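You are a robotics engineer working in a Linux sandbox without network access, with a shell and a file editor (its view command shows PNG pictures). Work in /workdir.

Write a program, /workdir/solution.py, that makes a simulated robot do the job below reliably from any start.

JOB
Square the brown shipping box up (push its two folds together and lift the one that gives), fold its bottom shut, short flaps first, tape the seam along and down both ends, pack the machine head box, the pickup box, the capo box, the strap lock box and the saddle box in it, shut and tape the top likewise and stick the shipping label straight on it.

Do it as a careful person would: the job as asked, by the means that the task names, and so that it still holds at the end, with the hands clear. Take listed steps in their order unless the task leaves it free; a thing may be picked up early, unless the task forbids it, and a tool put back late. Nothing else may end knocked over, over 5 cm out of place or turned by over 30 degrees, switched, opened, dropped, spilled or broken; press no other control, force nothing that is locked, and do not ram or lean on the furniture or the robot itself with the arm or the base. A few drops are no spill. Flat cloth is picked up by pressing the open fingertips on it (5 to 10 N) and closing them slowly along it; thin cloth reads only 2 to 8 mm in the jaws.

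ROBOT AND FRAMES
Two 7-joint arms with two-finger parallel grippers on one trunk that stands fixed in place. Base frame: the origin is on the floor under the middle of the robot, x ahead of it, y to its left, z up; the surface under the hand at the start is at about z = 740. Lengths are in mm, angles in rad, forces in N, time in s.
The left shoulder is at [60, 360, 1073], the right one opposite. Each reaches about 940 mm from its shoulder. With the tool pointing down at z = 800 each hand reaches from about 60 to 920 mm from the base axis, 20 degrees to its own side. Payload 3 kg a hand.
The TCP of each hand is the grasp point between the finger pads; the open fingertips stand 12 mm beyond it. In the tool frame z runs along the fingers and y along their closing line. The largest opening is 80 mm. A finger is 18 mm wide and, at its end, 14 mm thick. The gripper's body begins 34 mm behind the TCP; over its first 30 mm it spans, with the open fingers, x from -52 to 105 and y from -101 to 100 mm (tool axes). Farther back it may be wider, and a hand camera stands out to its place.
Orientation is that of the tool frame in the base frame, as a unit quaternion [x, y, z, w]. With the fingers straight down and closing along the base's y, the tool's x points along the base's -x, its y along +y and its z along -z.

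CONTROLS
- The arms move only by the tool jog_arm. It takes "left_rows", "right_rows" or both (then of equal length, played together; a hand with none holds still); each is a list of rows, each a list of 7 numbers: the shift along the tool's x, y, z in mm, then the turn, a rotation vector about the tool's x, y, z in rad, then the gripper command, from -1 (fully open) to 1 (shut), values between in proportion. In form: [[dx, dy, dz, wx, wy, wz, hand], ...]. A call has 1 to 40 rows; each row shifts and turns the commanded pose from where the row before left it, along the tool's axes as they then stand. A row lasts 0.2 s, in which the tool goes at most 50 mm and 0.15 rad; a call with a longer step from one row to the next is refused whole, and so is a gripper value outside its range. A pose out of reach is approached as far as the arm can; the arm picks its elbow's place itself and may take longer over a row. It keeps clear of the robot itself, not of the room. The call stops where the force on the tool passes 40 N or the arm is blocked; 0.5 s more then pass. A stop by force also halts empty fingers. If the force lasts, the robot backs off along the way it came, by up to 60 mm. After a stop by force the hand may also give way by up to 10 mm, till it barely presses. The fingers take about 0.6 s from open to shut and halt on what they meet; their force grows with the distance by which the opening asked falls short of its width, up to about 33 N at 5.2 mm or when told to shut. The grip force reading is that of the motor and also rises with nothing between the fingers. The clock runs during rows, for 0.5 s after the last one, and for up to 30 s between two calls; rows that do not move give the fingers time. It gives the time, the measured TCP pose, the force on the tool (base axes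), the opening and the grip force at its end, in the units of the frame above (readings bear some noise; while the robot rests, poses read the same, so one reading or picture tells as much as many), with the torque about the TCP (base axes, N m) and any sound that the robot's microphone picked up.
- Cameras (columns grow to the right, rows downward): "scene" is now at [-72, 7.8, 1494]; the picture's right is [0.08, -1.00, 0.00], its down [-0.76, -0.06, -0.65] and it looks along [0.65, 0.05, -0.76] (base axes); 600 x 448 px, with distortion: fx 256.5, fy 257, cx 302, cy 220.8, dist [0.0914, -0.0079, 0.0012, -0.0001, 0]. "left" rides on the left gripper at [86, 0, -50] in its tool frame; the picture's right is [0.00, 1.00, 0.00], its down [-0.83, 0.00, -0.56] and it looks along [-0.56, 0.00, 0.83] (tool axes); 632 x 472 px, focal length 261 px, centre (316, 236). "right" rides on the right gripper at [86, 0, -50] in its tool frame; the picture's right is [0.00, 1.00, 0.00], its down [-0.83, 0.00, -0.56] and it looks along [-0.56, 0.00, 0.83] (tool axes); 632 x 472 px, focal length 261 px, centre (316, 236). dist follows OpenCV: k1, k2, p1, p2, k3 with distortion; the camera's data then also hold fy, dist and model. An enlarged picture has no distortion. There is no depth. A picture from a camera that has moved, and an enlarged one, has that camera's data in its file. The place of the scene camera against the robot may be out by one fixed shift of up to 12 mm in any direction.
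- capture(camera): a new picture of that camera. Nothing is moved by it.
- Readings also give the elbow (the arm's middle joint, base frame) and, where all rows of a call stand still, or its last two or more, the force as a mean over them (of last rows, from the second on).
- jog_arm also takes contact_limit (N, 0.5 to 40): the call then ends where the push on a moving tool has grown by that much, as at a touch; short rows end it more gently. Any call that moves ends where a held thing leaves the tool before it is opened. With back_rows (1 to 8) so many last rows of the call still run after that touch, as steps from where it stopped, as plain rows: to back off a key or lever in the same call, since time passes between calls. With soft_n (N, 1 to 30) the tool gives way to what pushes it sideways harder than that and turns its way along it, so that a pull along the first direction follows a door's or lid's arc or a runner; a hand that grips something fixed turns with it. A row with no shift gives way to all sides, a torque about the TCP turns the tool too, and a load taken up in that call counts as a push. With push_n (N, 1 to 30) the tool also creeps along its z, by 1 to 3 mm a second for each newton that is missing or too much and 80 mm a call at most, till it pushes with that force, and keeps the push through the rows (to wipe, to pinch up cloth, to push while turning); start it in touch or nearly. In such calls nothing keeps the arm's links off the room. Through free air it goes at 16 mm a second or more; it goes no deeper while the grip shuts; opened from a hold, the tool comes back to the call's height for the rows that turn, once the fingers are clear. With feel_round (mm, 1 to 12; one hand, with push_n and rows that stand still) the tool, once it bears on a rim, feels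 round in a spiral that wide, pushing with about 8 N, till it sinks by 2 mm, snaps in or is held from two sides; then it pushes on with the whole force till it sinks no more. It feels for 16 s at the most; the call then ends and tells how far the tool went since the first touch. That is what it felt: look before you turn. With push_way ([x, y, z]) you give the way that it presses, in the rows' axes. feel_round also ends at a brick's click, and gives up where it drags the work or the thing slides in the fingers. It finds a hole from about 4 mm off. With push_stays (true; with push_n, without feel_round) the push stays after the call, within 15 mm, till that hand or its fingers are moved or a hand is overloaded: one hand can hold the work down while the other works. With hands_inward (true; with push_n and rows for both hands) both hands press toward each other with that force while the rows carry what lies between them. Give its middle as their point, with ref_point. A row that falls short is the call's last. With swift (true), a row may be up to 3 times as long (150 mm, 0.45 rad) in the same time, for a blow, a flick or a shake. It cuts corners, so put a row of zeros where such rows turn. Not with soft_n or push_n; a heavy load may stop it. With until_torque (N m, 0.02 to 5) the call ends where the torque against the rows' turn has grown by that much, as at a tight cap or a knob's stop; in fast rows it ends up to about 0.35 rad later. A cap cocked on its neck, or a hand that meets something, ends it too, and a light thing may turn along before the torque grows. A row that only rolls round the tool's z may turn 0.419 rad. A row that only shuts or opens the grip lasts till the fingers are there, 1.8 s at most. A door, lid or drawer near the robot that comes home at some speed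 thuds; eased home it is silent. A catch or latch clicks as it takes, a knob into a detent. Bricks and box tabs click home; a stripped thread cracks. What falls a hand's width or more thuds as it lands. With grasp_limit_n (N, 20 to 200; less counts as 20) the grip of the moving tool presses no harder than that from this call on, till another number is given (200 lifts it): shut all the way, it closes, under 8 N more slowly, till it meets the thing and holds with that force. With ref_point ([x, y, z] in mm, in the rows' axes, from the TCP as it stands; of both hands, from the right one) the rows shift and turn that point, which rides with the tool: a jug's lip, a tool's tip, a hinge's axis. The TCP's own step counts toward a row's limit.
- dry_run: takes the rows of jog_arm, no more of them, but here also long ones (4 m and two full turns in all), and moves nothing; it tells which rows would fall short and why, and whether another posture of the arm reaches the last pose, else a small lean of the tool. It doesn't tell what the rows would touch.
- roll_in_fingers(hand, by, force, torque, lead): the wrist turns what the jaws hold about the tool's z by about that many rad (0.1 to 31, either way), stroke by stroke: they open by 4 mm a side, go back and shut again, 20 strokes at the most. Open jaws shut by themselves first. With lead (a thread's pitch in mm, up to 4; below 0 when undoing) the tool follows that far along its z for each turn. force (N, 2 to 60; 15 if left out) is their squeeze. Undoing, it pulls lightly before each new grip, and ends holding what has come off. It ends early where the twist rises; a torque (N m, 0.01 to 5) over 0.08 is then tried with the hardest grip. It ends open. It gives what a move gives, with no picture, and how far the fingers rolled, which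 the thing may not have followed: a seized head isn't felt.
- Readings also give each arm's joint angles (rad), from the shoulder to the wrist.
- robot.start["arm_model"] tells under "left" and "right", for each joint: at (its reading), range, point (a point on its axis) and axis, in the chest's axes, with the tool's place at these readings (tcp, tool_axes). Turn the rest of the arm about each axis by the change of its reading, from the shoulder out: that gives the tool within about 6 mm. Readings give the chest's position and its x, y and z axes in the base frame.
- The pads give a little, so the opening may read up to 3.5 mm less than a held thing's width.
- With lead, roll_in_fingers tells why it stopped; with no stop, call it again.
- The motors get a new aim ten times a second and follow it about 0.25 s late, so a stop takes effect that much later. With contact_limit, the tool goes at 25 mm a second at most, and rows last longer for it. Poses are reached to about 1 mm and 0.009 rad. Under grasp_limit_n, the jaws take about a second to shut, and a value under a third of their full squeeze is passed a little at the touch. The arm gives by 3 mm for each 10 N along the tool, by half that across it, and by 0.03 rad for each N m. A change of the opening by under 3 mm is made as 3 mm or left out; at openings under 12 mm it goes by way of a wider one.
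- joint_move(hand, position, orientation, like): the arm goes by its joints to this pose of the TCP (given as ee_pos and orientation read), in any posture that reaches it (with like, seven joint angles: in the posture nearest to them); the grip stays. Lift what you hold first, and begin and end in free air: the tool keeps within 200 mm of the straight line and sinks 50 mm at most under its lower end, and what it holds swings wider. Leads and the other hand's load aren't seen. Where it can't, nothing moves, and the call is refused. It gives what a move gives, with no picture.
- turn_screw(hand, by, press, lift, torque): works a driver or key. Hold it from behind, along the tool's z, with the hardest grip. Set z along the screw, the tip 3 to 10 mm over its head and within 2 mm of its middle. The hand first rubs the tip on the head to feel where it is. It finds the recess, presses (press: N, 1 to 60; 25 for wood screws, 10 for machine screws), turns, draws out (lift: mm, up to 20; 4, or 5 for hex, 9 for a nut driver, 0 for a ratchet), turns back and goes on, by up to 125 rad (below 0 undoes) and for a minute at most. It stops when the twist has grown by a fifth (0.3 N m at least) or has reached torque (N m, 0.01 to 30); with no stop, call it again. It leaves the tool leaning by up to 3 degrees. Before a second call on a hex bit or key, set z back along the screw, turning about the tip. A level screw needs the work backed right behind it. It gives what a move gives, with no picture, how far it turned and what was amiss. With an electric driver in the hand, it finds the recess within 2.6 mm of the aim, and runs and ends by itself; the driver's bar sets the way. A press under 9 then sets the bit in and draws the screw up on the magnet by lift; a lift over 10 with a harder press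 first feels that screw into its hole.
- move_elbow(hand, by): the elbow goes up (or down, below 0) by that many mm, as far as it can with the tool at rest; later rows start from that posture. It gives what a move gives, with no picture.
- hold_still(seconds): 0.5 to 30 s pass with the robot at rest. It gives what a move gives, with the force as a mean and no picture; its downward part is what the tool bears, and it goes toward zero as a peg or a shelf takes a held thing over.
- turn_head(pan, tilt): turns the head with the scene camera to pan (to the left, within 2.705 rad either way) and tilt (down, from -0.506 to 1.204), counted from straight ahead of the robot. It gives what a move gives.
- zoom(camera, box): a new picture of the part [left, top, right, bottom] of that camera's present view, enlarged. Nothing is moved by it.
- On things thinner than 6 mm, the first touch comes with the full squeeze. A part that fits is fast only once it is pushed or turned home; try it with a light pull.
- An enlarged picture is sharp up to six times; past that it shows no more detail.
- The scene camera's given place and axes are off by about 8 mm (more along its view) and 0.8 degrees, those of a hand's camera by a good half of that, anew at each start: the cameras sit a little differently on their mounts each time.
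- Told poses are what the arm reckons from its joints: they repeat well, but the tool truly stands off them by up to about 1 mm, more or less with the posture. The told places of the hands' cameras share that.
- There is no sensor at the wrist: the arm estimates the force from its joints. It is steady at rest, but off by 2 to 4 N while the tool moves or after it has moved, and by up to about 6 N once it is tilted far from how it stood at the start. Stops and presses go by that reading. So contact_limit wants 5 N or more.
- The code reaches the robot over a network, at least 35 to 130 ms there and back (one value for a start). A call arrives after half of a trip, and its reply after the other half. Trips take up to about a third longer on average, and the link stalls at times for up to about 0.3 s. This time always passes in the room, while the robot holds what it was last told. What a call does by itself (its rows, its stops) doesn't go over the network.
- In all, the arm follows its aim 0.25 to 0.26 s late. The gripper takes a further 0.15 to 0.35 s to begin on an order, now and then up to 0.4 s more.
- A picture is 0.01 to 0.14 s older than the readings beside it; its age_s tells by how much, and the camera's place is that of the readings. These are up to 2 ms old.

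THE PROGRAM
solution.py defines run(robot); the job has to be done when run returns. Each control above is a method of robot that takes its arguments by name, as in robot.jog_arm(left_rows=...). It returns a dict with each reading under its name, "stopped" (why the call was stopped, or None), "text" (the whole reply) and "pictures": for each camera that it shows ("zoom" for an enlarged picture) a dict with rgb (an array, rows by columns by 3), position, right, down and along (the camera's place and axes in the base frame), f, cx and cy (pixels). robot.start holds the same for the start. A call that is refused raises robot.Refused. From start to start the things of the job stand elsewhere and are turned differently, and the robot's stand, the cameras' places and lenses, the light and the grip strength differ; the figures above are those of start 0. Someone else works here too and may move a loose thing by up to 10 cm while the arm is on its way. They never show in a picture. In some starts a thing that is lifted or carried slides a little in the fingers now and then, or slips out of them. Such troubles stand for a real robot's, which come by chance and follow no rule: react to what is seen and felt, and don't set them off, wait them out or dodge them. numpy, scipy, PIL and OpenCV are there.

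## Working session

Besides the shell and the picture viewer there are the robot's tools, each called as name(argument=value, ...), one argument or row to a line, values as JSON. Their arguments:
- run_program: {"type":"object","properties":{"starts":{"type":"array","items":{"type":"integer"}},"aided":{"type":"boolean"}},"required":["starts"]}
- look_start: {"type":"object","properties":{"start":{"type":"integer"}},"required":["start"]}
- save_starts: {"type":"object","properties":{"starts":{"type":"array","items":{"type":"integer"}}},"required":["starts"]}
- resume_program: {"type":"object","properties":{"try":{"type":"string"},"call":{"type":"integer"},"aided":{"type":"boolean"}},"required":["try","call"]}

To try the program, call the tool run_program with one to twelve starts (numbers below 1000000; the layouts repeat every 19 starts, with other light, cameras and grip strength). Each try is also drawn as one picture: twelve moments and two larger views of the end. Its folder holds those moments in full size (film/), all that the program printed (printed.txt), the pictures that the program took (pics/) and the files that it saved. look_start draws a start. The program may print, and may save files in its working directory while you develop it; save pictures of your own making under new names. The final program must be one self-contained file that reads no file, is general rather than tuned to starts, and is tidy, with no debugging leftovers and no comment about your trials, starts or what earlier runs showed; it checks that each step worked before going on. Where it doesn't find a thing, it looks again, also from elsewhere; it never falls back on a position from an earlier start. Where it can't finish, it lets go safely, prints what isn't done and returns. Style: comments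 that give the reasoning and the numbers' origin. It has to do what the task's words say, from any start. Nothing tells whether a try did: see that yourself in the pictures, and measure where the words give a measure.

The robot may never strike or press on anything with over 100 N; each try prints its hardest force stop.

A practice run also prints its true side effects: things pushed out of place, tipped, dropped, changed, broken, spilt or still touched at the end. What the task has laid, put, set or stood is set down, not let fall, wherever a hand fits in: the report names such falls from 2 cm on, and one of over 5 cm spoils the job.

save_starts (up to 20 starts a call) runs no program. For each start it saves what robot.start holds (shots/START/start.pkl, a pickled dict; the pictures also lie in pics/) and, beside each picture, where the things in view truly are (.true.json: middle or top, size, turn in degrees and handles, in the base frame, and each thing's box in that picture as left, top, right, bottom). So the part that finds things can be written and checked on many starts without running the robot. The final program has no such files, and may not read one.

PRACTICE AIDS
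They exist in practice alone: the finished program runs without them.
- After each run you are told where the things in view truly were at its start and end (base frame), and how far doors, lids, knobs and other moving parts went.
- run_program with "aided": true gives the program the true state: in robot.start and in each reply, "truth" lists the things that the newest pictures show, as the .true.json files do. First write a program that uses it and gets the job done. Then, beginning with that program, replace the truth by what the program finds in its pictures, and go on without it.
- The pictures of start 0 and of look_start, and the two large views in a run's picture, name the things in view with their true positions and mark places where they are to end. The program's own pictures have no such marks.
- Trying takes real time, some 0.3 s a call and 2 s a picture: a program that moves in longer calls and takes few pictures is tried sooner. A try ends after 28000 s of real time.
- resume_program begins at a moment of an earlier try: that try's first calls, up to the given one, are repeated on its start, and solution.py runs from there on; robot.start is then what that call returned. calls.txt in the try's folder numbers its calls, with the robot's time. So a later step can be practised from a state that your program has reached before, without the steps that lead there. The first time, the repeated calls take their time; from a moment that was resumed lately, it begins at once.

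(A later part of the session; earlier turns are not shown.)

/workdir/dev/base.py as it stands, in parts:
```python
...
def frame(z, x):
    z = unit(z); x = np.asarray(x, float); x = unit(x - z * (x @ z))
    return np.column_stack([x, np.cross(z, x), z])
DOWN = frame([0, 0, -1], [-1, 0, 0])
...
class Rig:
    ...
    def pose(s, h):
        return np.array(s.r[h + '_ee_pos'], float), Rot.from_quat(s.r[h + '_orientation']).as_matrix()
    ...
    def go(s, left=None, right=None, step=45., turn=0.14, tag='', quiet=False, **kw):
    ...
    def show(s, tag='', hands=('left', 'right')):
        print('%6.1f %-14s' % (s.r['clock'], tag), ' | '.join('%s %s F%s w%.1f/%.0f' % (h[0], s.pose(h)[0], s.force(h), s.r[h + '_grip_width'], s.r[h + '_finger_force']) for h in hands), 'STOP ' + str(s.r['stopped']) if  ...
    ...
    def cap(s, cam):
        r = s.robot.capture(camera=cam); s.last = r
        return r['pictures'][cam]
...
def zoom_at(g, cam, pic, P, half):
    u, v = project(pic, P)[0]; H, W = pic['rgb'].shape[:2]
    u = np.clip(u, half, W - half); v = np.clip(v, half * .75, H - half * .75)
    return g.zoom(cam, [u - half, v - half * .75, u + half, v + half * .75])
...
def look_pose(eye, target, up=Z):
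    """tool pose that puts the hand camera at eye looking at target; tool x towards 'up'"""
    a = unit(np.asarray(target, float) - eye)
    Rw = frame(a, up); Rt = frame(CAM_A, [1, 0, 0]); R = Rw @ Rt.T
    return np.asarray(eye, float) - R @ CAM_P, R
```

run_program(
  starts=[0],
  aided=true,
)

```text
start 0: the program ran to its end; ended at 11 s after 15 calls; force stops 0; side effects: none; picture: runs/002_start0/film.png
truly, at the start (base frame, mm): brown shipping box middle [506.0, 141.0, 742.0], turned -83.0 degrees; machine head box middle [596.0, 389.0, 759.0], turned 7.0 degrees; brown shipping box inside top [462.0, 136.0, 829.0], turned -83.0 degrees; pickup box middle [367.0, 341.0, 758.0], turned -40.0 degrees; capo box middle [478.0, 414.0, 754.0], turned -96.0 degrees; strap lock box middle [774.0, 234.0, 755.0], turned -43.0 degrees; saddle box middle [742.0, 114.0, 752.0], turned -127.0 degrees; shipping label middle [761.0, -362.0, 815.0], turned -118.0 degrees; brown shipping box back bottom flap middle [434.0, -41.0, 752.0], turned to 0.0 degrees (shut 90.0, open 0.0); brown shipping box back wall middle [527.0, -29.0, 752.0], turned to 178.0 degrees (shut 90.0, open 0.0); brown shipping box back top flap middle [621.0, -18.0, 752.0], turned to 0.0 degrees (shut 90.0, open 0.0); red tape gun middle [565.0, -212.0, 769.0], turned -1.0 degrees; brown shipping box front bottom flap middle [413.0, 130.0, 742.0], turned to 0.0 degrees (shut 90.0, open 0.0); brown shipping box left bottom flap middle [413.0, 159.0, 749.0], turned to 0.0 degrees (shut 90.0, open 0.0); brown shipping box left wall middle [503.0, 170.0, 749.0], turned to 2.0 degrees (shut 90.0, open 0.0); brown shipping box front top flap middle [600.0, 153.0, 742.0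], turned to 0.0 degrees (shut 90.0, open 0.0)
truly, at the end (base frame, mm): brown shipping box middle [506.0, 141.0, 742.0], turned -83.0 degrees; machine head box middle [596.0, 389.0, 759.0], turned 7.0 degrees; brown shipping box inside top [462.0, 136.0, 829.0], turned -83.0 degrees; pickup box middle [367.0, 341.0, 758.0], turned -40.0 degrees; capo box middle [478.0, 414.0, 754.0], turned -96.0 degrees; strap lock box middle [774.0, 234.0, 755.0], turned -43.0 degrees; saddle box middle [742.0, 114.0, 752.0], turned -127.0 degrees; shipping label middle [761.0, -362.0, 815.0], turned -118.0 degrees; label feeder middle [784.0, -374.0, 777.0], turned -118.0 degrees; red tape gun middle [565.0, -212.0, 769.0], turned -1.0 degrees; bass pickup middle [830.0, -520.0, 753.0], turned -90.0 degrees; brown shipping box back top flap middle [621.0, -18.0, 752.0], turned to 0.0 degrees (shut 90.0, open 0.0); brown shipping box left bottom flap middle [413.0, 159.0, 749.0], turned to 0.0 degrees (shut 90.0, open 0.0); brown shipping box left wall middle [503.0, 170.0, 749.0], turned to 2.0 degrees (shut 90.0, open 0.0); rusty bass pickup middle [970.0, -520.0, 753.0], turned -90.0 degrees; bass pickup middle [610.0, -635.0, 753.0], turned -90.0 degrees
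truly, parts that move: brown shipping box back bottom flap turns from 90 (shut) to 0 (open) degrees: 0 at the start, 0 to 0 on the way, 0 at the end; brown shipping box back wall turns from 90 (shut) to 0 (open) degrees: 178 at the start, 178 to 178 on the way, 178 at the end; brown shipping box back top flap turns from 90 (shut) to 0 (open) degrees: 0 at the start, 0 to 0 on the way, 0 at the end; brown shipping box front bottom flap turns from 90 (shut) to 0 (open) degrees: 0 at the start, 0 to 0 on the way, 0 at the end; brown shipping box left bottom flap turns from 90 (shut) to 0 (open) degrees: 0 at the start, 0 to 0 on the way, 0 at the end; brown shipping box left wall turns from 90 (shut) to 0 (open) degrees: 2 at the start, 2 to 2 on the way, 2 at the end; brown shipping box front top flap turns from 90 (shut) to 0 (open) degrees: 0 at the start, 0 to 0 on the way, 0 at the end; brown shipping box left top flap turns from 90 (shut) to 0 (open) degrees: 0 at the start, 0 to 0 on the way, 0 at the end
brown shipping box', 'centre': [506.0, 141.0, 742.0], 'size': [230.0, 101.0, 4.0], 'yaw': -83.0, 'tilt': 0, 'foot_top_z': [740.0, 743.0]}
{'name': 'machine head box', 'centre': [596.0, 389.0, 759.0], 'size': [110.0, 50.0, 38.0], 'yaw': 7.0, 'tilt': 0, 'foot_top_z': [740.0, 778.0]}
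{'name': 'brown shipping box inside', 'top': [462.0, 136.0, 829.0], 'size': [218.0, 160.0], 'yaw': -83.0}
{'name': 'pickup box', 'centre': [367.0, 341.0, 758.0], 'size': [96.0, 48.0, 36.0], 'yaw': -40.0, 'tilt': 0, 'foot_top_z': [740.0, 776.0]}
{'name': 'capo box', 'centre': [478.0, 414.0, 754.0], 'size': [90.0, 40.0, 28.0], 'yaw': -96.0, 'tilt': 0, 'foot_top_z': [740.0, 768.0]}
{'name': 'strap lock box', 'centre': [774.0, 234.0, 755.0], 'size': [70.0, 42.0, 30.0], 'yaw': -43.0, 'tilt': 0, 'foot_top_z': [740.0, 770.0]}
{'name': 'saddle box', 'centre': [742.0, 114.0, 752.0], 'size': [80.0, 44.0, 25.0], 'yaw': -127.0, 'tilt': 0, 'foot_top_z': [740.0, 765.0]}
{'name': 'shipping label', 'centre': [761.0, -362.0, 815.0], 'size': [92.0, 114.0, 0.0], 'yaw': -118.0, 'tilt': 0, 'foot_top_z': [814.0, 816.0]}
{'name': 'label feeder', 'centre': [784.0, -374.0, 777.0], 'size': [120.0, 118.0, 75.0], 'yaw': -118.0, 'tilt': 0, 'foot_top_z': [740.0, 815.0]}
{'name': 'red tape gun', 'centre': [565.0, -212.0, 769.0], 'size': [307.0, 125.0, 58.0], 'yaw': -1.0, 'tilt': 0, 'foot_top_z': [740.0, 798.0], 'handles': [[472.0, -228.0, 769.0]]}
{'name': 'bass pickup', 'centre': [830.0, -520.0, 753.0], 'size': [34.0, 92.0, 27.0], 'yaw': -90.0, 'tilt': 0, 'foot_top_z': [740.0, 767.0]}
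{'name': 'brown shipping box back top flap', 'centre': [621.0, -18.0, 752.0], 'handles': [[656.0, -13.0, 752.0]], 'moves': 'turns', 'axis': [-0.12, 0.99, 0.0], 'pivot': [578.0, -23.0, 752.0], 'now': 0.0, 'shut_open': [90.0, 0.0]}
{'name': 'brown shipping box left bottom flap', 'centre': [413.0, 159.0, 749.0], 'handles': [[381.0, 127.0, 750.0]], 'moves': 'turns', 'axis': [0.12, -0.99, 0.03], 'pivot': [456.0, 164.0, 749.0], 'now': 0.0, 'shut_open': [90.0, 0.0]}
{'name': 'brown shipping box left wall', 'centre': [503.0, 170.0, 749.0], 'moves': 'turns', 'axis': [-0.99, -0.12, 0.0], 'pivot': [513.0, 85.0, 750.0], 'now': 2.0, 'shut_open': [90.0, 0.0]}
{'name': 'rusty bass pickup', 'centre': [970.0, -520.0, 753.0], 'size': [34.0, 92.0, 27.0], 'yaw': -90.0, 'tilt': 0, 'foot_top_z': [740.0, 767.0]}
{'name': 'bass pickup', 'centre': [610.0, -635.0, 753.0], 'size': [34.0, 92.0, 27.0], 'yaw': -90.0, 'tilt': 0, 'foot_top_z': [740.0, 767.0]}
```

```bash
cd /workdir/runs/002_start0 && ls . pics film && head -c 3500 printed.txt; cat calls.txt
```

```text
.:
calls.txt
film
film.png
pics
printed.txt
solution.py

film:
00_0s.png
01_0s.png
02_2s.png
03_2s.png
04_2s.png
05_2s.png
06_9s.png
07_9s.png
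08_9s.png
09_9s.png
10_11s.png
11_11s.png

pics:
000_left.json
000_left.png
000_right.json
000_right.png
000_scene.json
000_scene.png
002_scene.json
002_scene.png
003_zoom.json
003_zoom.png
004_zoom.json
004_zoom.png
005_zoom.json
005_zoom.png
007_right.json
007_right.png
008_zoom.json
008_zoom.png
011_right.json
011_right.png
012_zoom.json
012_zoom.png
013_zoom.json
013_zoom.png
015_right.json
015_right.png
016_zoom.json
016_zoom.png
['stopped', 'text', 'clock', 'left_ee_pos', 'left_orientation', 'left_contact_force', 'left_torque', 'left_grip_width', 'left_finger_force', 'left_joint angles', 'left_elbow', 'right_ee_pos', 'right_orientation', 'right_contact_force', 'right_torque', 'right_grip_width', 'right_finger_force', 'right_joint angles', 'right_elbow', 'chest position', 'chest axes', 'head pan, tilt', 'truth', 'pictures', 'arm_model']
[{"name": "brown shipping box", "centre": [506.0, 141.0, 742.0], "size": [230.0, 101.0, 4.0], "yaw": -83.0, "tilt": 0, "foot_top_z": [740.0, 743.0]}, {"name": "machine head box", "centre": [596.0, 389
   1.8 aside          r [ 448.5 -300.6 1099.8] F[0.5 0.9 0.6] w80.0/0  
clock: 1.8
left_ee_pos: [393.0, 355.3, 1061.7]
left_orientation: [0.0, 1.0, 0.0, 0.0]
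left_contact_force: [-0.6, 1.3, -0.8]
left_torque: [-0.08, 0.05, -0.01]
left_grip_width: 80.0
left_finger_force: 0.1
left_joint angles: [0.03, -0.681, -0.014, 2.724, -0.01, 1.096, 0.024]
left_elbow: [-74.1, 364.8, 1371.1]
right_ee_pos: [448.5, -300.6, 1099.8]
right_orientation: [0.0, 1.0, 0.002, -0.001]
right_contact_force: [0.5, 0.9, 0.6]
right_torque: [-0.22, 0.16, -0.02]
right_grip_width: 80.0
right_finger_force: 0.0
right_joint angles: [0.319, -0.504, -0.152, 2.494, -0.075, 1.15, 0.216]
right_elbow: [-14.0, -396.9, 1389.2]
right joints allow a turn about the tool's z of: [2.793, -4.712]
chest position: [-0.0, 0.0, 1072.8]
chest axes: [[1.0, -0.0001, -0.0001], [0.0001, 1.0, -0.0002], [0.0001, 0.0002, 1.0]]
head pan, tilt: [0.084, 0.86]
['stopped', 'text', 'clock', 'left_ee_pos', 'left_orientation', 'left_contact_force', 'left_torque', 'left_grip_width', 'left_finger_force', 'left_joint angles', 'left_elbow', 'right_ee_pos', 'right_orientation', 'right_contact_force', 'right_torque', 'right_grip_width', 'right_finger_force', 'right_joint angles', 'right_elbow', "right joints allow a turn about the tool's z of", 'chest position', 'chest axes', 'head pan, tilt', 'truth', 'pictures'] []
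taken ['stopped', 'text', 'taken', 'truth', 'pictures']
   5.6 leaf           r [ 701.3  100.6 1044.5] F[ 1.   1.4 -0.5] w80.0/0  
   8.6 gun            r [ 620.8 -211.5  972.3] F[-1.3 -0.2  0.2] w80.0/0  
  10.9 label          r [ 707.4 -315.4  935.9] F[ 0.5  0.  -0.4] w80.0/0  
{'name': 'brown shipping box', 'centre': [506.0, 141.0, 742.0], 'size': [230.0, 101.0, 4.0], 'yaw': -83.0, 'tilt': 0, 'foot_top_z': [740.0, 743.0]}
{'name': 'machine head box', 'centre': [596.0, 389.0, 759.0], 'size': [110.0, 50.0, 38.0], 'yaw': 7.0, 'tilt': 0, 'foot_top_z': [740.0, 778.0]}
{'name': 'brown shipping box inside', 'top': [462.0, 136.0, 829.0], 'size': [218.0, 160.0], 'yaw': -83.0}
{'name': 'pickup box', 'centre': [367.0, 341.0, 758.0], 'size': [96.0, 48.0, 36.0], 'yaw': -40.0, 'tilt': 0, 'foot_top_z': [740.0, 776.0]}
{'name': 'capo box', 'centre': [478.0, 414.0, 754.0], 'size': [90.0, 40.0, 28.0], 'yaw': -96.0, 'tilt': 0, 'foot_top_z': [740.0, 768.0]}
{'name': 'strap lock box', 'centre': [774.0, 234.0, 755.0], 'size': [70.0, 42.0, 30.0], 'yaw': -43.0, 'tilt': 0, 'foot_top_z': [740.0, 770.0]}
{'name': 'saddle box', 'centre': [742.0, 114.0, 752.0], 'size': [80.0, 44.0, 25.0], 'yaw': -127.0, 'tilt': 0, 'foot_top_z': [740.0, 765.0]}
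{'name': 'shipping label', 'centre': [761.0, -362.0, 815.0], 'size': [92.0, 114.0, 0.0], 'yaw': -118.0, 'tilt': 0, 'foot_top_z': [814.0, 816.0]}
{'name': 'label feeder', 'centre': [784.0, -374.0, 777.0], 'size': [120.0, 118.0, 75.0], 'yaw': -118.0, 'tilt': 0, 'foot_top_z': [740.0, 81 1.8 s jog_arm
2 1.8 s capture
3 1.9 s zoom
4 1.9 s zoom
5 2.0 s zoom
6 5.6 s jog_arm
7 5.7 s capture
8 5.7 s zoom
9 8.6 s jog_arm
10 8.7 s capture
11 8.8 s zoom
12 8.8 s zoom
13 10.9 s jog_arm
14 11.0 s capture
15 11.0 s zoom
```

View /workdir/runs/002_start0/pics/008_zoom.png

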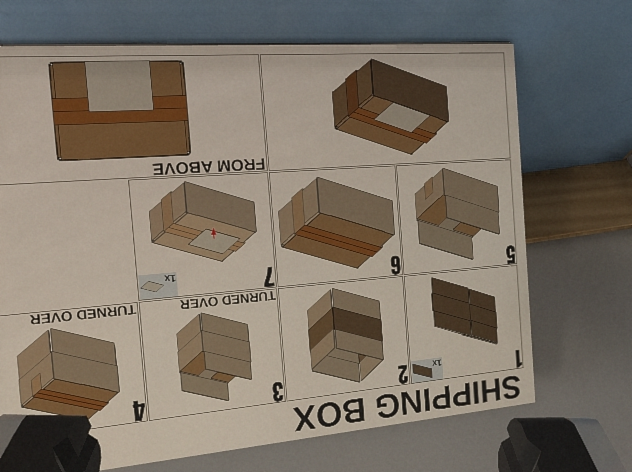

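View /workdir/runs/002_start0/pics/011_right.png

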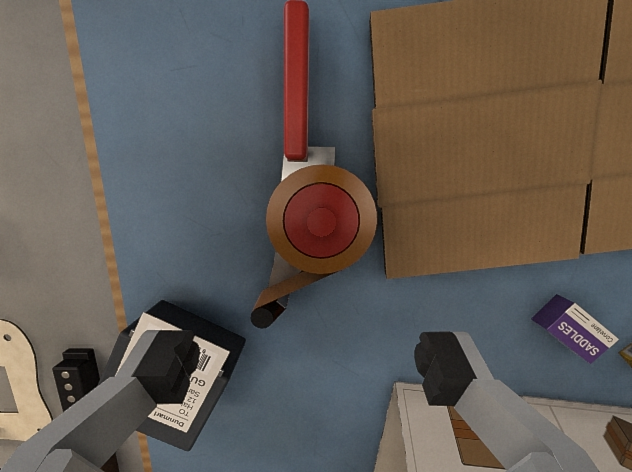

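View /workdir/runs/002_start0/pics/012_zoom.png

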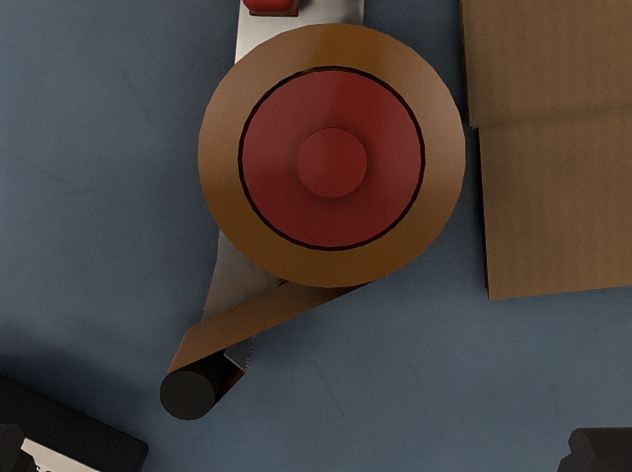

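View /workdir/runs/002_start0/pics/016_zoom.png

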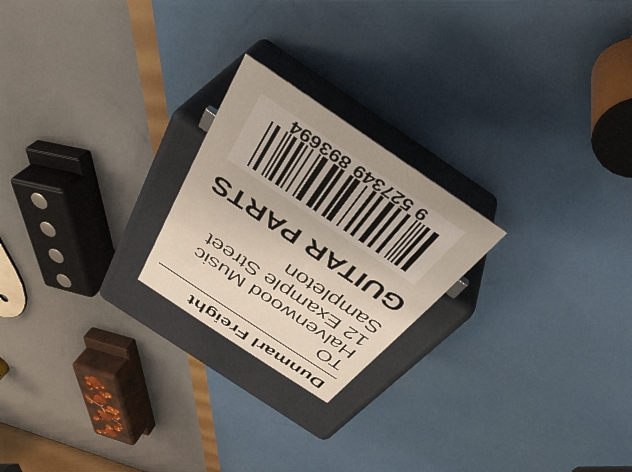

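View /workdir/runs/002_start0/film.png

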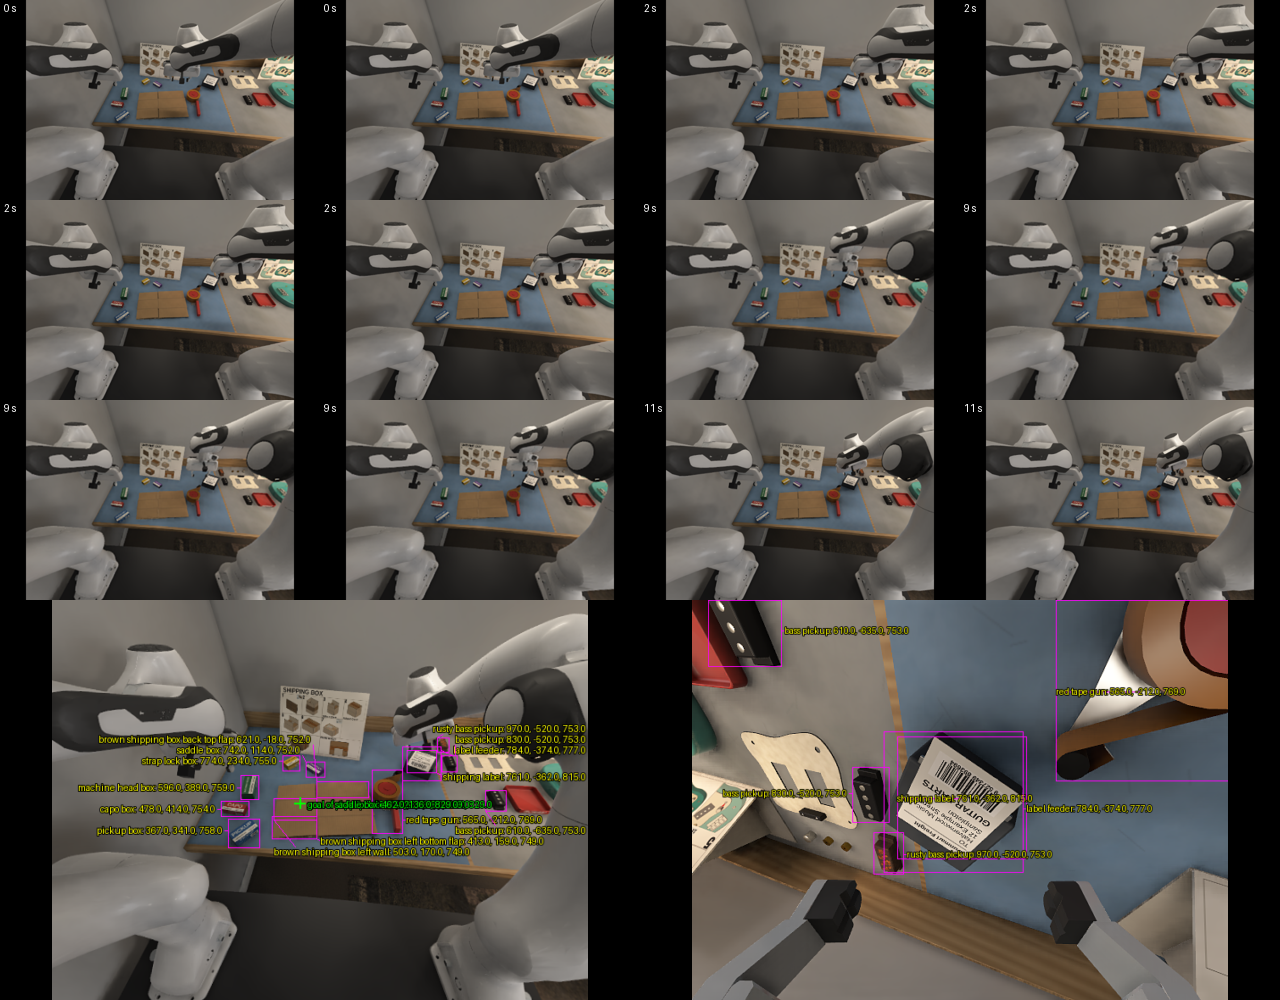

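```bash
cd /workdir && cat > dev/e2.py <<'EOF'
def run(robot):
    g = Rig(robot)
    g.go(right=look_pose([650, 110, 1020], [930, 130, 850], [-1,0,0]), tag='leaf')
    p = g.cap('right')
    for P in ([950,240,930],[950,40,930],[900,240,810],[900,40,810]): zoom_at(g, 'right', p, P, 110)
    g.go(right=look_pose([700, -225, 960], [700, -225, 770], [-1,0,0]), tag='gun top')
    p = g.cap('right'); zoom_at(g, 'right', p, [695, -230, 770], 80)
    g.go(right=look_pose([600, -225, 1100], [600, -225, 770], [-1,0,0]), tag='gun top')
    p = g.cap('right'); zoom_at(g, 'right', p, [560, -230, 770], 180)
    g.go(right=look_pose([680, -100, 880], [700, -230, 770], [0,1,0]), tag='gun side')
    p = g.cap('right'); zoom_at(g, 'right', p, [690, -230, 770], 100)
    g.go(right=[([600,-200,1000],None),look_pose([650, -380, 900], [700, -230, 770], [0,-1,0])], tag='gun side')
    p = g.cap('right'); zoom_at(g, 'right', p, [690, -230, 770], 100)
    g.go(right=[look_pose([480, -400, 850], [500, -230, 760], [0,-1,0])], tag='gun side')
    p = g.cap('right')
    g.go(right=[([450,-200,1000],DOWN), look_pose([240, 40, 830], [380, 60, 745], [-1,0,0])], tag='box edge')
    p = g.cap('right'); zoom_at(g, 'right', p, [380, 70, 745], 60); zoom_at(g, 'right', p, [365, 230, 745], 60); zoom_at(g, 'right', p, [405, -140, 745], 60)
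EOF
cat dev/base.py dev/e2.py > solution.py
cat > dev/mont.py <<'EOF'
import sys
from PIL import Image, ImageDraw
# usage: mont.py out cols scale [-r] files...
out, cols, sc = sys.argv[1], int(sys.argv[2]), float(sys.argv[3]); fs = sys.argv[4:]
r = '-r' in fs; fs = [f for f in fs if f != '-r']
ims = [Image.open(f).convert('RGB') for f in fs]
w = int(max(i.width for i in ims) * sc); h = int(max(i.height for i in ims) * sc)
W = Image.new('RGB', (w * cols, h * ((len(ims) + cols - 1) // cols)))
for k, (f, i) in enumerate(zip(fs, ims)):
    if r: i = i.rotate(180)
    i = i.resize((int(i.width * sc), int(i.height * sc)), Image.LANCZOS)
    ImageDraw.Draw(i).text((3, 3), f.split('/')[-1], fill=(255, 255, 0))
    W.paste(i, ((k % cols) * w, (k // cols) * h))
W.save(out)
EOF
```

```text
(no output)
```

run_program(
  starts=[0],
  aided=true,
)

```text
start 0: the program ran to its end; ended at 21 s after 25 calls; force stops 0; side effects: none; picture: runs/003_start0/film.png
truly, at the start (base frame, mm): brown shipping box middle [506.0, 141.0, 742.0], turned -83.0 degrees; machine head box middle [596.0, 389.0, 759.0], turned 7.0 degrees; brown shipping box inside top [462.0, 136.0, 829.0], turned -83.0 degrees; pickup box middle [367.0, 341.0, 758.0], turned -40.0 degrees; capo box middle [478.0, 414.0, 754.0], turned -96.0 degrees; strap lock box middle [774.0, 234.0, 755.0], turned -43.0 degrees; saddle box middle [742.0, 114.0, 752.0], turned -127.0 degrees; shipping label middle [761.0, -362.0, 815.0], turned -118.0 degrees; brown shipping box back bottom flap middle [434.0, -41.0, 752.0], turned to 0.0 degrees (shut 90.0, open 0.0); brown shipping box back wall middle [527.0, -29.0, 752.0], turned to 178.0 degrees (shut 90.0, open 0.0); brown shipping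 box back top flap middle [621.0, -18.0, 752.0], turned to 0.0 degrees (shut 90.0, open 0.0); red tape gun middle [565.0, -212.0, 769.0], turned -1.0 degrees; brown shipping box front bottom flap middle [413.0, 130.0, 742.0], turned to 0.0 degrees (shut 90.0, open 0.0); brown shipping box left bottom flap middle [413.0, 159.0, 749.0], turned to 0.0 degrees (shut 90.0, open 0.0); brown shipping box left wall middle [503.0, 170.0, 749.0], turned to 2.0 degrees (shut 90.0, open 0.0); brown shipping box front top flap middle [600.0, 153.0, 742.0], turned to 0.0 degrees (shut 90.0, open 0.0)
truly, at the end (base frame, mm): brown shipping box middle [506.0, 141.0, 742.0], turned -83.0 degrees; machine head box middle [596.0, 389.0, 759.0], turned 7.0 degrees; brown shipping box inside top [462.0, 136.0, 829.0], turned -83.0 degrees; pickup box middle [367.0, 341.0, 758.0], turned -40.0 degrees; capo box middle [478.0, 414.0, 754.0], turned -96.0 degrees; strap lock box middle [774.0, 234.0, 755.0], turned -43.0 degrees; saddle box middle [742.0, 114.0, 752.0], turned -127.0 degrees; shipping label middle [761.0, -362.0, 815.0], turned -118.0 degrees; brown shipping box back bottom flap middle [434.0, -41.0, 752.0], turned to 0.0 degrees (shut 90.0, open 0.0); brown shipping box right bottom flap middle [441.0, -69.0, 745.0], turned to -0.0 degrees (shut 90.0, open 0.0); brown shipping box back wall middle [527.0, -29.0, 752.0], turned to 178.0 degrees (shut 90.0, open 0.0); brown shipping box front bottom flap middle [413.0, 130.0, 742.0], turned to 0.0 degrees (shut 90.0, open 0.0); brown shipping box left bottom flap middle [413.0, 159.0, 749.0], turned to 0.0 degrees (shut 90.0, open 0.0); brown shipping box left wall middle [503.0, 170.0, 749.0], turned to 2.0 degrees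 (shut 90.0, open 0.0); brown shipping box back top flap middle [621.0, -18.0, 752.0], turned to 0.0 degrees (shut 90.0, open 0.0); red tape gun middle [565.0, -212.0, 769.0], turned -1.0 degrees
truly, parts that move: brown shipping box back bottom flap turns from 90 (shut) to 0 (open) degrees: 0 at the start, 0 to 0 on the way, 0 at the end; brown shipping box back wall turns from 90 (shut) to 0 (open) degrees: 178 at the start, 178 to 178 on the way, 178 at the end; brown shipping box back top flap turns from 90 (shut) to 0 (open) degrees: 0 at the start, 0 to 0 on the way, 0 at the end; brown shipping box front bottom flap turns from 90 (shut) to 0 (open) degrees: 0 at the start, 0 to 0 on the way, 0 at the end; brown shipping box left bottom flap turns from 90 (shut) to 0 (open) degrees: 0 at the start, 0 to 0 on the way, 0 at the end; brown shipping box left wall turns from 90 (shut) to 0 (open) degrees: 2 at the start, 2 to 2 on the way, 2 at the end; brown shipping box front top flap turns from 90 (shut) to 0 (open) degrees: 0 at the start, 0 to 0 on the way, 0 at the end; brown shipping box left top flap turns from 90 (shut) to 0 (open) degrees: 0 at the start, 0 to 0 on the way, 0 at the end
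   2.3 leaf           r [ 748.2  110.8 1009.7] F[ 0.6  0.2 -1.9] w80.0/0  
   5.2 gun top        r [ 743.5 -191.   885.4] F[-2.   0.7  0.5] w80.0/0  
   7.2 gun top        r [ 642.7 -224.1 1011.1] F[-0.3 -1.   1.6] w80.0/0  
  10.8 gun side       r [ 685.3 -195.7  854.5] F[ 0.6  0.  -1.1] w80.0/0  
  14.2 gun side       r [ 619.8 -228.4  957.9] F[ 0.1 -0.4  0.5] w80.0/0  
  15.1 gun side       r [ 619.6 -228.9  958.1] F[-0.1 -0.3  0.6] w80.0/0  
  20.7 box edge       r [373.2 -30.3 874.1] F[ 0.6  0.8 -0.6] w80.0/0
```

```bash
cd /workdir/runs/003_start0/pics && ls *.png && python3 /workdir/dev/mont.py /tmp/a.png 2 1 -r 003_zoom.png 004_zoom.png 005_zoom.png 006_zoom.png && python3 /workdir/dev/mont.py /tmp/b.png 2 1 $(ls *zoom.png | sed -n '5,8p')
```

```text
000_left.png
000_right.png
000_scene.png
002_right.png
003_zoom.png
004_zoom.png
005_zoom.png
006_zoom.png
009_right.png
010_zoom.png
012_right.png
013_zoom.png
016_right.png
017_zoom.png
019_right.png
020_zoom.png
022_right.png
025_right.png
026_zoom.png
027_zoom.png
028_zoom.png
```

View /tmp/a.png

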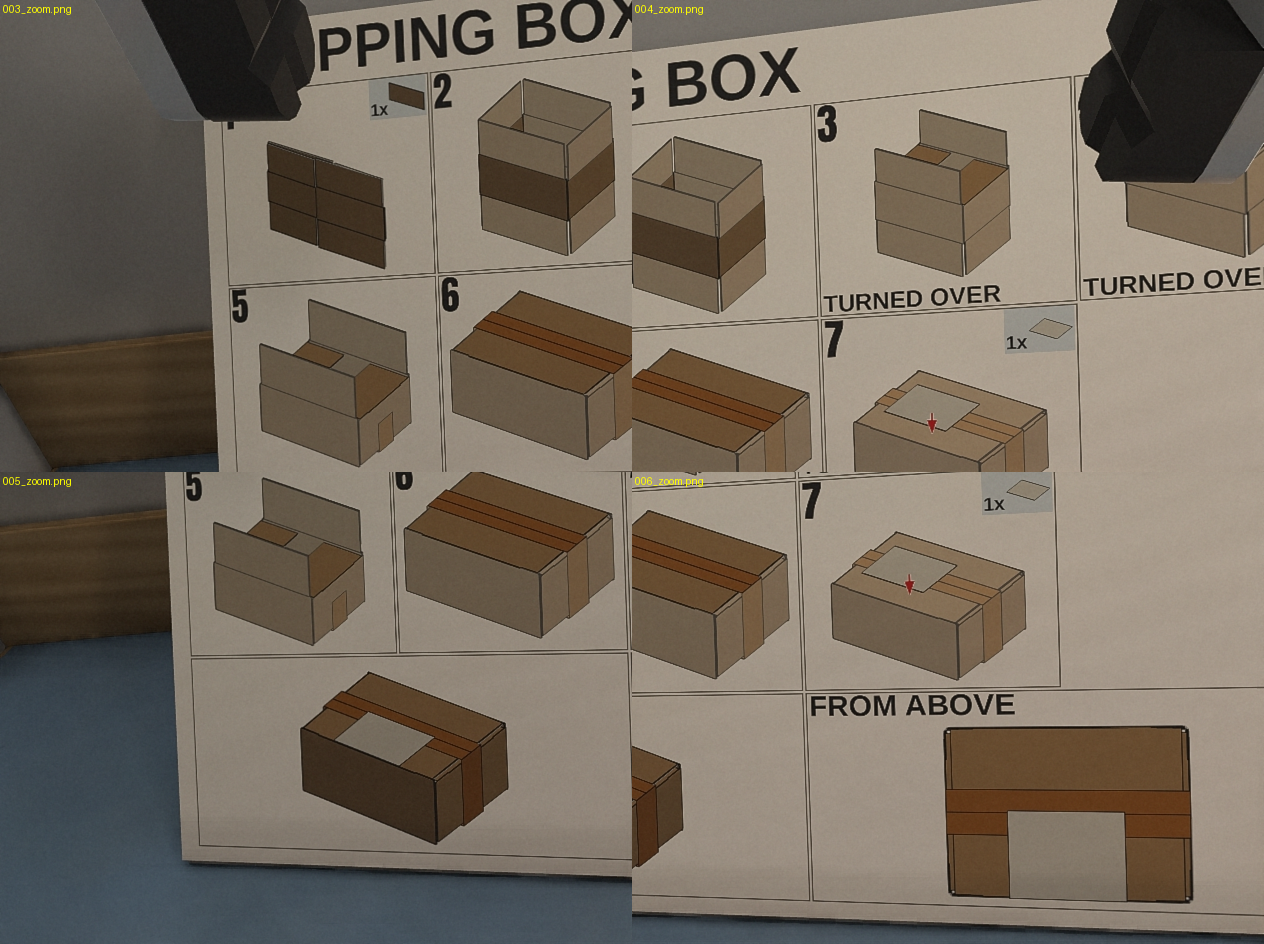

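View /tmp/b.png

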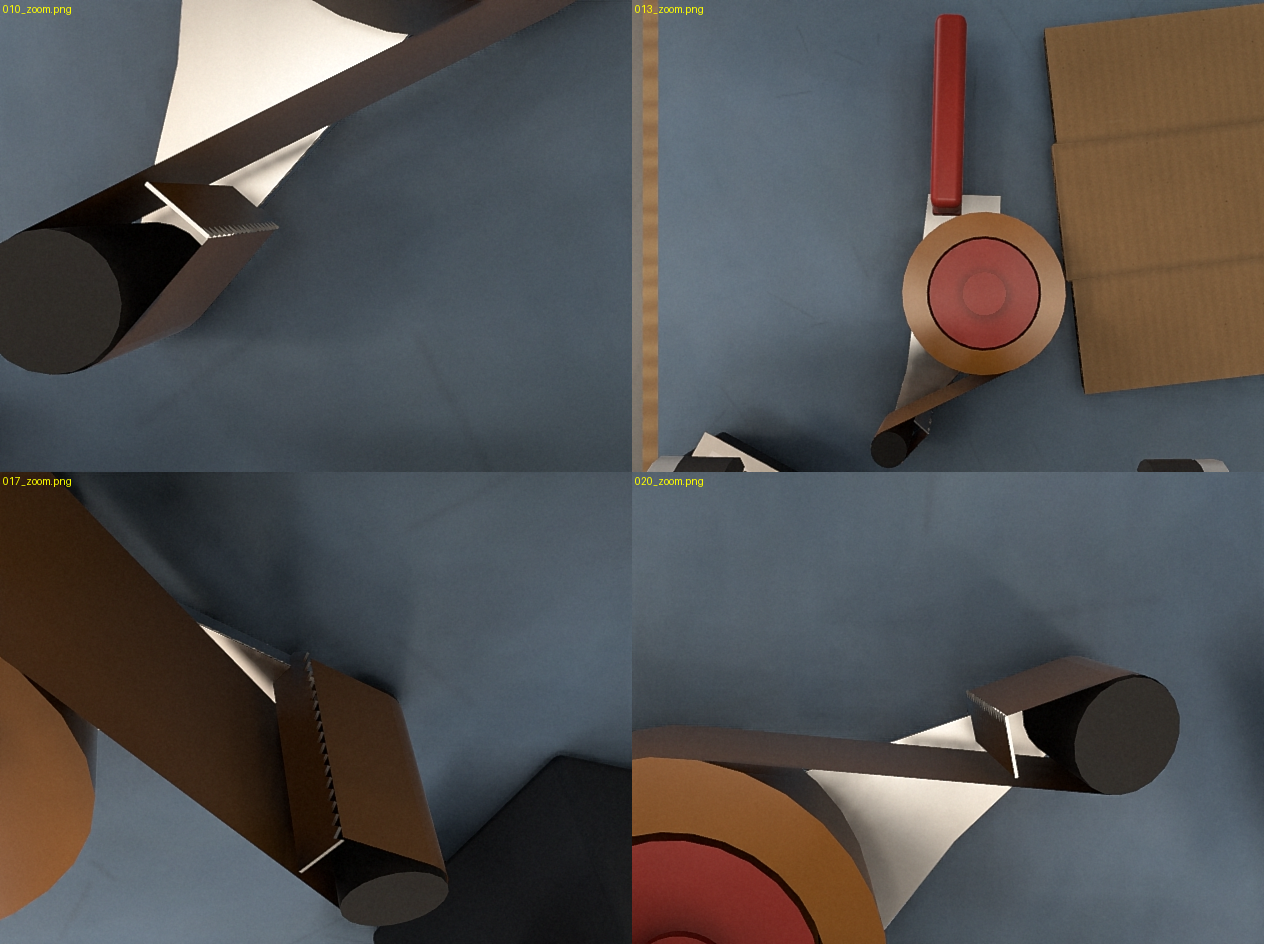

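```bash
cd /workdir/runs/003_start0/pics && python3 /workdir/dev/mont.py /tmp/b.png 2 0.9 -r 025_right.png 026_zoom.png 027_zoom.png 028_zoom.png; cat 010_zoom.json; echo; cat 013_zoom.json; echo; cat 020_zoom.json; echo; python3 - <<'EOF'
import json
for s in (3,):
  seen=set()
  for c in ('scene','left','right'):
    d=json.load(open(f'/workdir/shots/{s}/pics/000_{c}.true.json'))
    for t in d['things']:
        if t['name'] not in seen and ('brown' in t['name'] or 'label' in t['name'] or 'gun' in t['name'] or 'leaf' in t['name']):
            seen.add(t['name']); t.pop('box',None); print(t)
EOF
```

```text
{"position": [689.6, -191.4, 970.1], "right": [0.0061, 0.9999, 0.0116], "down": [0.9933, -0.0074, 0.115], "along": [0.1151, 0.0108, -0.9933], "f": 1026.1, "cx": 528.4, "cy": 326.5, "age_s": 0.123}
{"position": [598.9, -224.0, 1101.0], "right": [-0.0024, 1.0, -0.0013], "down": [1.0, 0.0024, 0.0041], "along": [0.0041, -0.0013, -1.0], "f": 456.0, "cx": 324.7, "cy": 291.9, "age_s": 0.103}
{"position": [692.6, -181.5, 1006.6], "right": [0.5085, -0.8587, 0.0642], "down": [-0.719, -0.3823, 0.5804], "along": [-0.4738, -0.3413, -0.8118], "f": 820.9, "cx": 218.5, "cy": 695.4, "age_s": 0.125}
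{'name': 'brown shipping box', 'centre': [535.0, 171.0, 742.0], 'size': [230.0, 101.0, 4.0], 'yaw': -90.0, 'tilt': 0, 'foot_top_z': [740.0, 743.0]}
{'name': 'brown shipping box inside', 'top': [490.0, 171.0, 829.0], 'size': [218.0, 160.0], 'yaw': -90.0}
{'name': 'shipping label', 'centre': [680.0, -380.0, 815.0], 'size': [92.0, 114.0, 0.0], 'yaw': -90.0, 'tilt': 0, 'foot_top_z': [814.0, 816.0]}
{'name': 'brown shipping box back wall', 'centre': [535.0, -1.0, 752.0], 'moves': 'turns', 'axis': [-1.0, 0.0, 0.0], 'pivot': [535.0, -116.0, 750.0], 'now': 178.0, 'shut_open': [90.0, 0.0]}
{'name': 'brown shipping box back top flap', 'centre': [629.0, -1.0, 752.0], 'handles': [[665.0, -1.0, 752.0]], 'moves': 'turns', 'axis': [0.0, 1.0, 0.0], 'pivot': [586.0, -1.0, 752.0], 'now': 0.0, 'shut_open': [90.0, 0.0]}
{'name': 'brown shipping box back bottom flap', 'centre': [441.0, -1.0, 752.0], 'handles': [[405.0, -38.0, 752.0]], 'moves': 'turns', 'axis': [0.0, -1.0, 0.0], 'pivot': [484.0, -1.0, 752.0], 'now': 0.0, 'shut_open': [90.0, 0.0]}
{'name': 'red tape gun', 'centre': [548.0, -216.0, 769.0], 'size': [307.0, 125.0, 58.0], 'yaw': 2.0, 'tilt': 0, 'foot_top_z': [740.0, 798.0], 'handles': [[456.0, -237.0, 769.0]]}
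{'name': 'brown shipping box left bottom flap', 'centre': [445.0, 200.0, 749.0], 'handles': [[409.0, 172.0, 750.0]], 'moves': 'turns', 'axis': [0.0, -1.0, 0.03], 'pivot': [488.0, 200.0, 749.0], 'now': 0.0, 'shut_open': [90.0, 0.0]}
{'name': 'brown shipping box left wall', 'centre': [535.0, 200.0, 749.0], 'moves': 'turns', 'axis': [-1.0, 0.0, 0.0], 'pivot': [535.0, 114.0, 750.0], 'now': 2.0, 'shut_open': [90.0, 0.0]}
{'name': 'brown shipping box front bottom flap', 'centre': [441.0, 171.0, 742.0], 'handles': [[405.0, 208.0, 742.0]], 'moves': 'turns', 'axis': [0.0, 1.0, 0.0], 'pivot': [484.0, 171.0, 742.0], 'now': 0.0, 'shut_open': [90.0, 0.0]}
{'name': 'brown shipping box front top flap', 'centre': [629.0, 171.0, 742.0], 'handles': [[665.0, 171.0, 742.0]], 'moves': 'turns', 'axis': [0.0, -1.0, 0.0], 'pivot': [586.0, 171.0, 742.0], 'now': 0.0, 'shut_open': [90.0, 0.0]}
```

View /tmp/b.png

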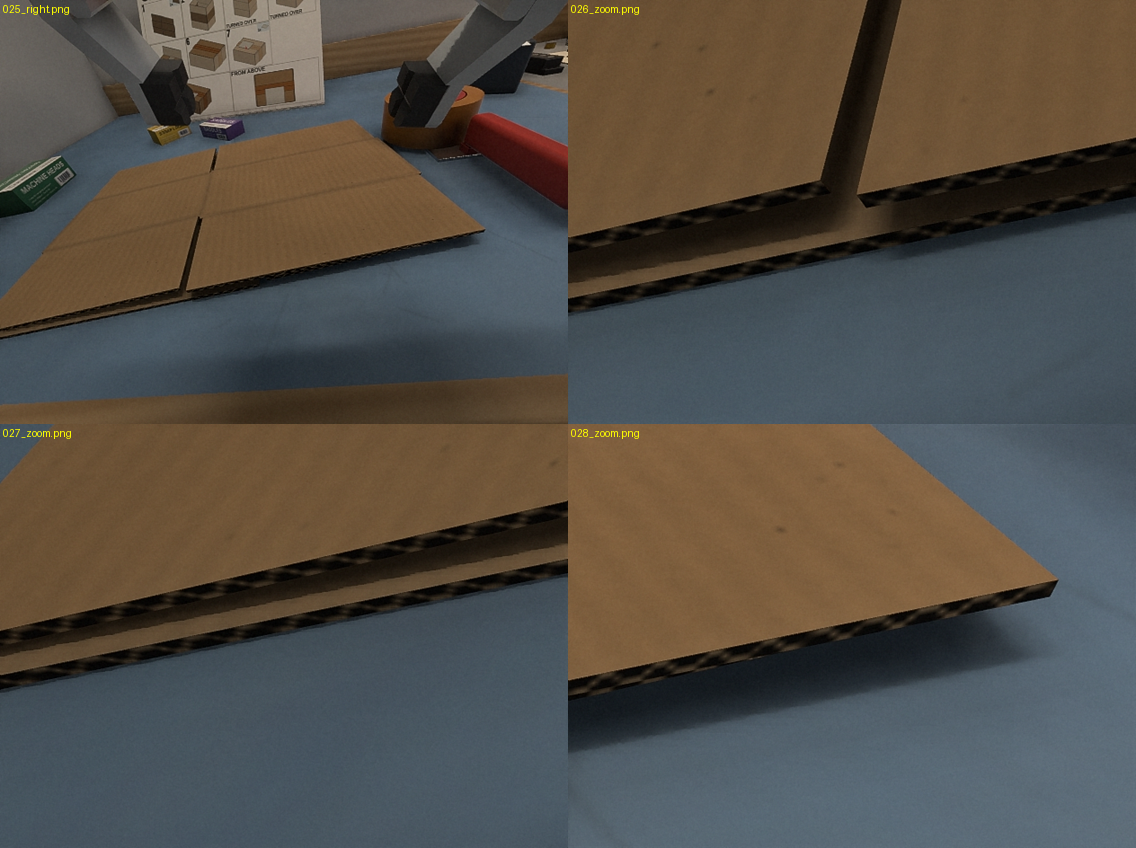

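```bash
cd /workdir && cat >> dev/base.py <<'EOF'
def tr(r, name):
    for t in r.get('truth', []):
        if t['name'] == name: return t
def boxstate(r):
    out = []
    for t in r.get('truth', []):
        n = t['name']
        if n == 'brown shipping box': out.append('BOX %s y%s t%s z%s' % (t['centre'], t['yaw'], t['tilt'], t['foot_top_z']))
        elif n.startswith('brown shipping box ') and 'now' in t: out.append(''.join(w[0] for w in n.split()[3:]) + ':%g' % t['now'])
    print('      ', ' '.join(sorted(out)))
EOF
cat > dev/e3.py <<'EOF'
def run(robot):
    g = Rig(robot)
    RL = frame([0,0,-1],[0,1,0]); RR = frame([0,0,-1],[0,-1,0])
    g.go(left=([520, 250, 1000], DOWN), right=([480,-200,1100],RR))
    g.go(right=look_pose([500, -150, 1030], [500, 250, 1030], [0,0,-1]), tag='see')
    p = g.cap('right'); zoom_at(g, 'right', p, [500, 250, 1050], 110)
    g.go(left=([520, 250, 1000], RL, 30))
    p = g.cap('right'); zoom_at(g, 'right', p, [520, 250, 1050], 110); zoom_at(g, 'right', p, [520, 250, 1010], 50)
    g.go(left=([535, 302, 900], RL, 40), right=([510,-134,900],RR, 10))
    g.go(left=([535, 302, 754], RL), right=([510,-134,754],RR), step=25)
    g.cap('scene'); boxstate(g.last)
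    g.go(right=([510,-115,754],RR), step=1, contact_limit=7, tag='push'); g.show()
    boxstate(g.r)
    p0 = g.pose('right')[0]
    def arc(t): 
        t = math.radians(t); t0 = math.radians(2)
        return p0 + 172*np.array([0, math.cos(t0)-math.cos(t), math.sin(t)-math.sin(t0)])
    for a, b in ((2, 10), (10, 20), (20, 44)):
        g.go(right=[(arc(t), RR) for t in np.arange(a+2, b+1, 2)], tag='arc%d' % b); g.show(); boxstate(g.r)
    g.cap('scene'); boxstate(g.last)
    for a, b in ((44, 34), (34, 24), (24, 14)):
        g.go(right=[(arc(t), RR) for t in np.arange(a-2, b-1, -2)], tag='arc%d' % b); boxstate(g.r)
    g.cap('scene'); boxstate(g.last)
EOF
cat dev/base.py dev/e3.py > solution.py
```

```text
(no output)
```

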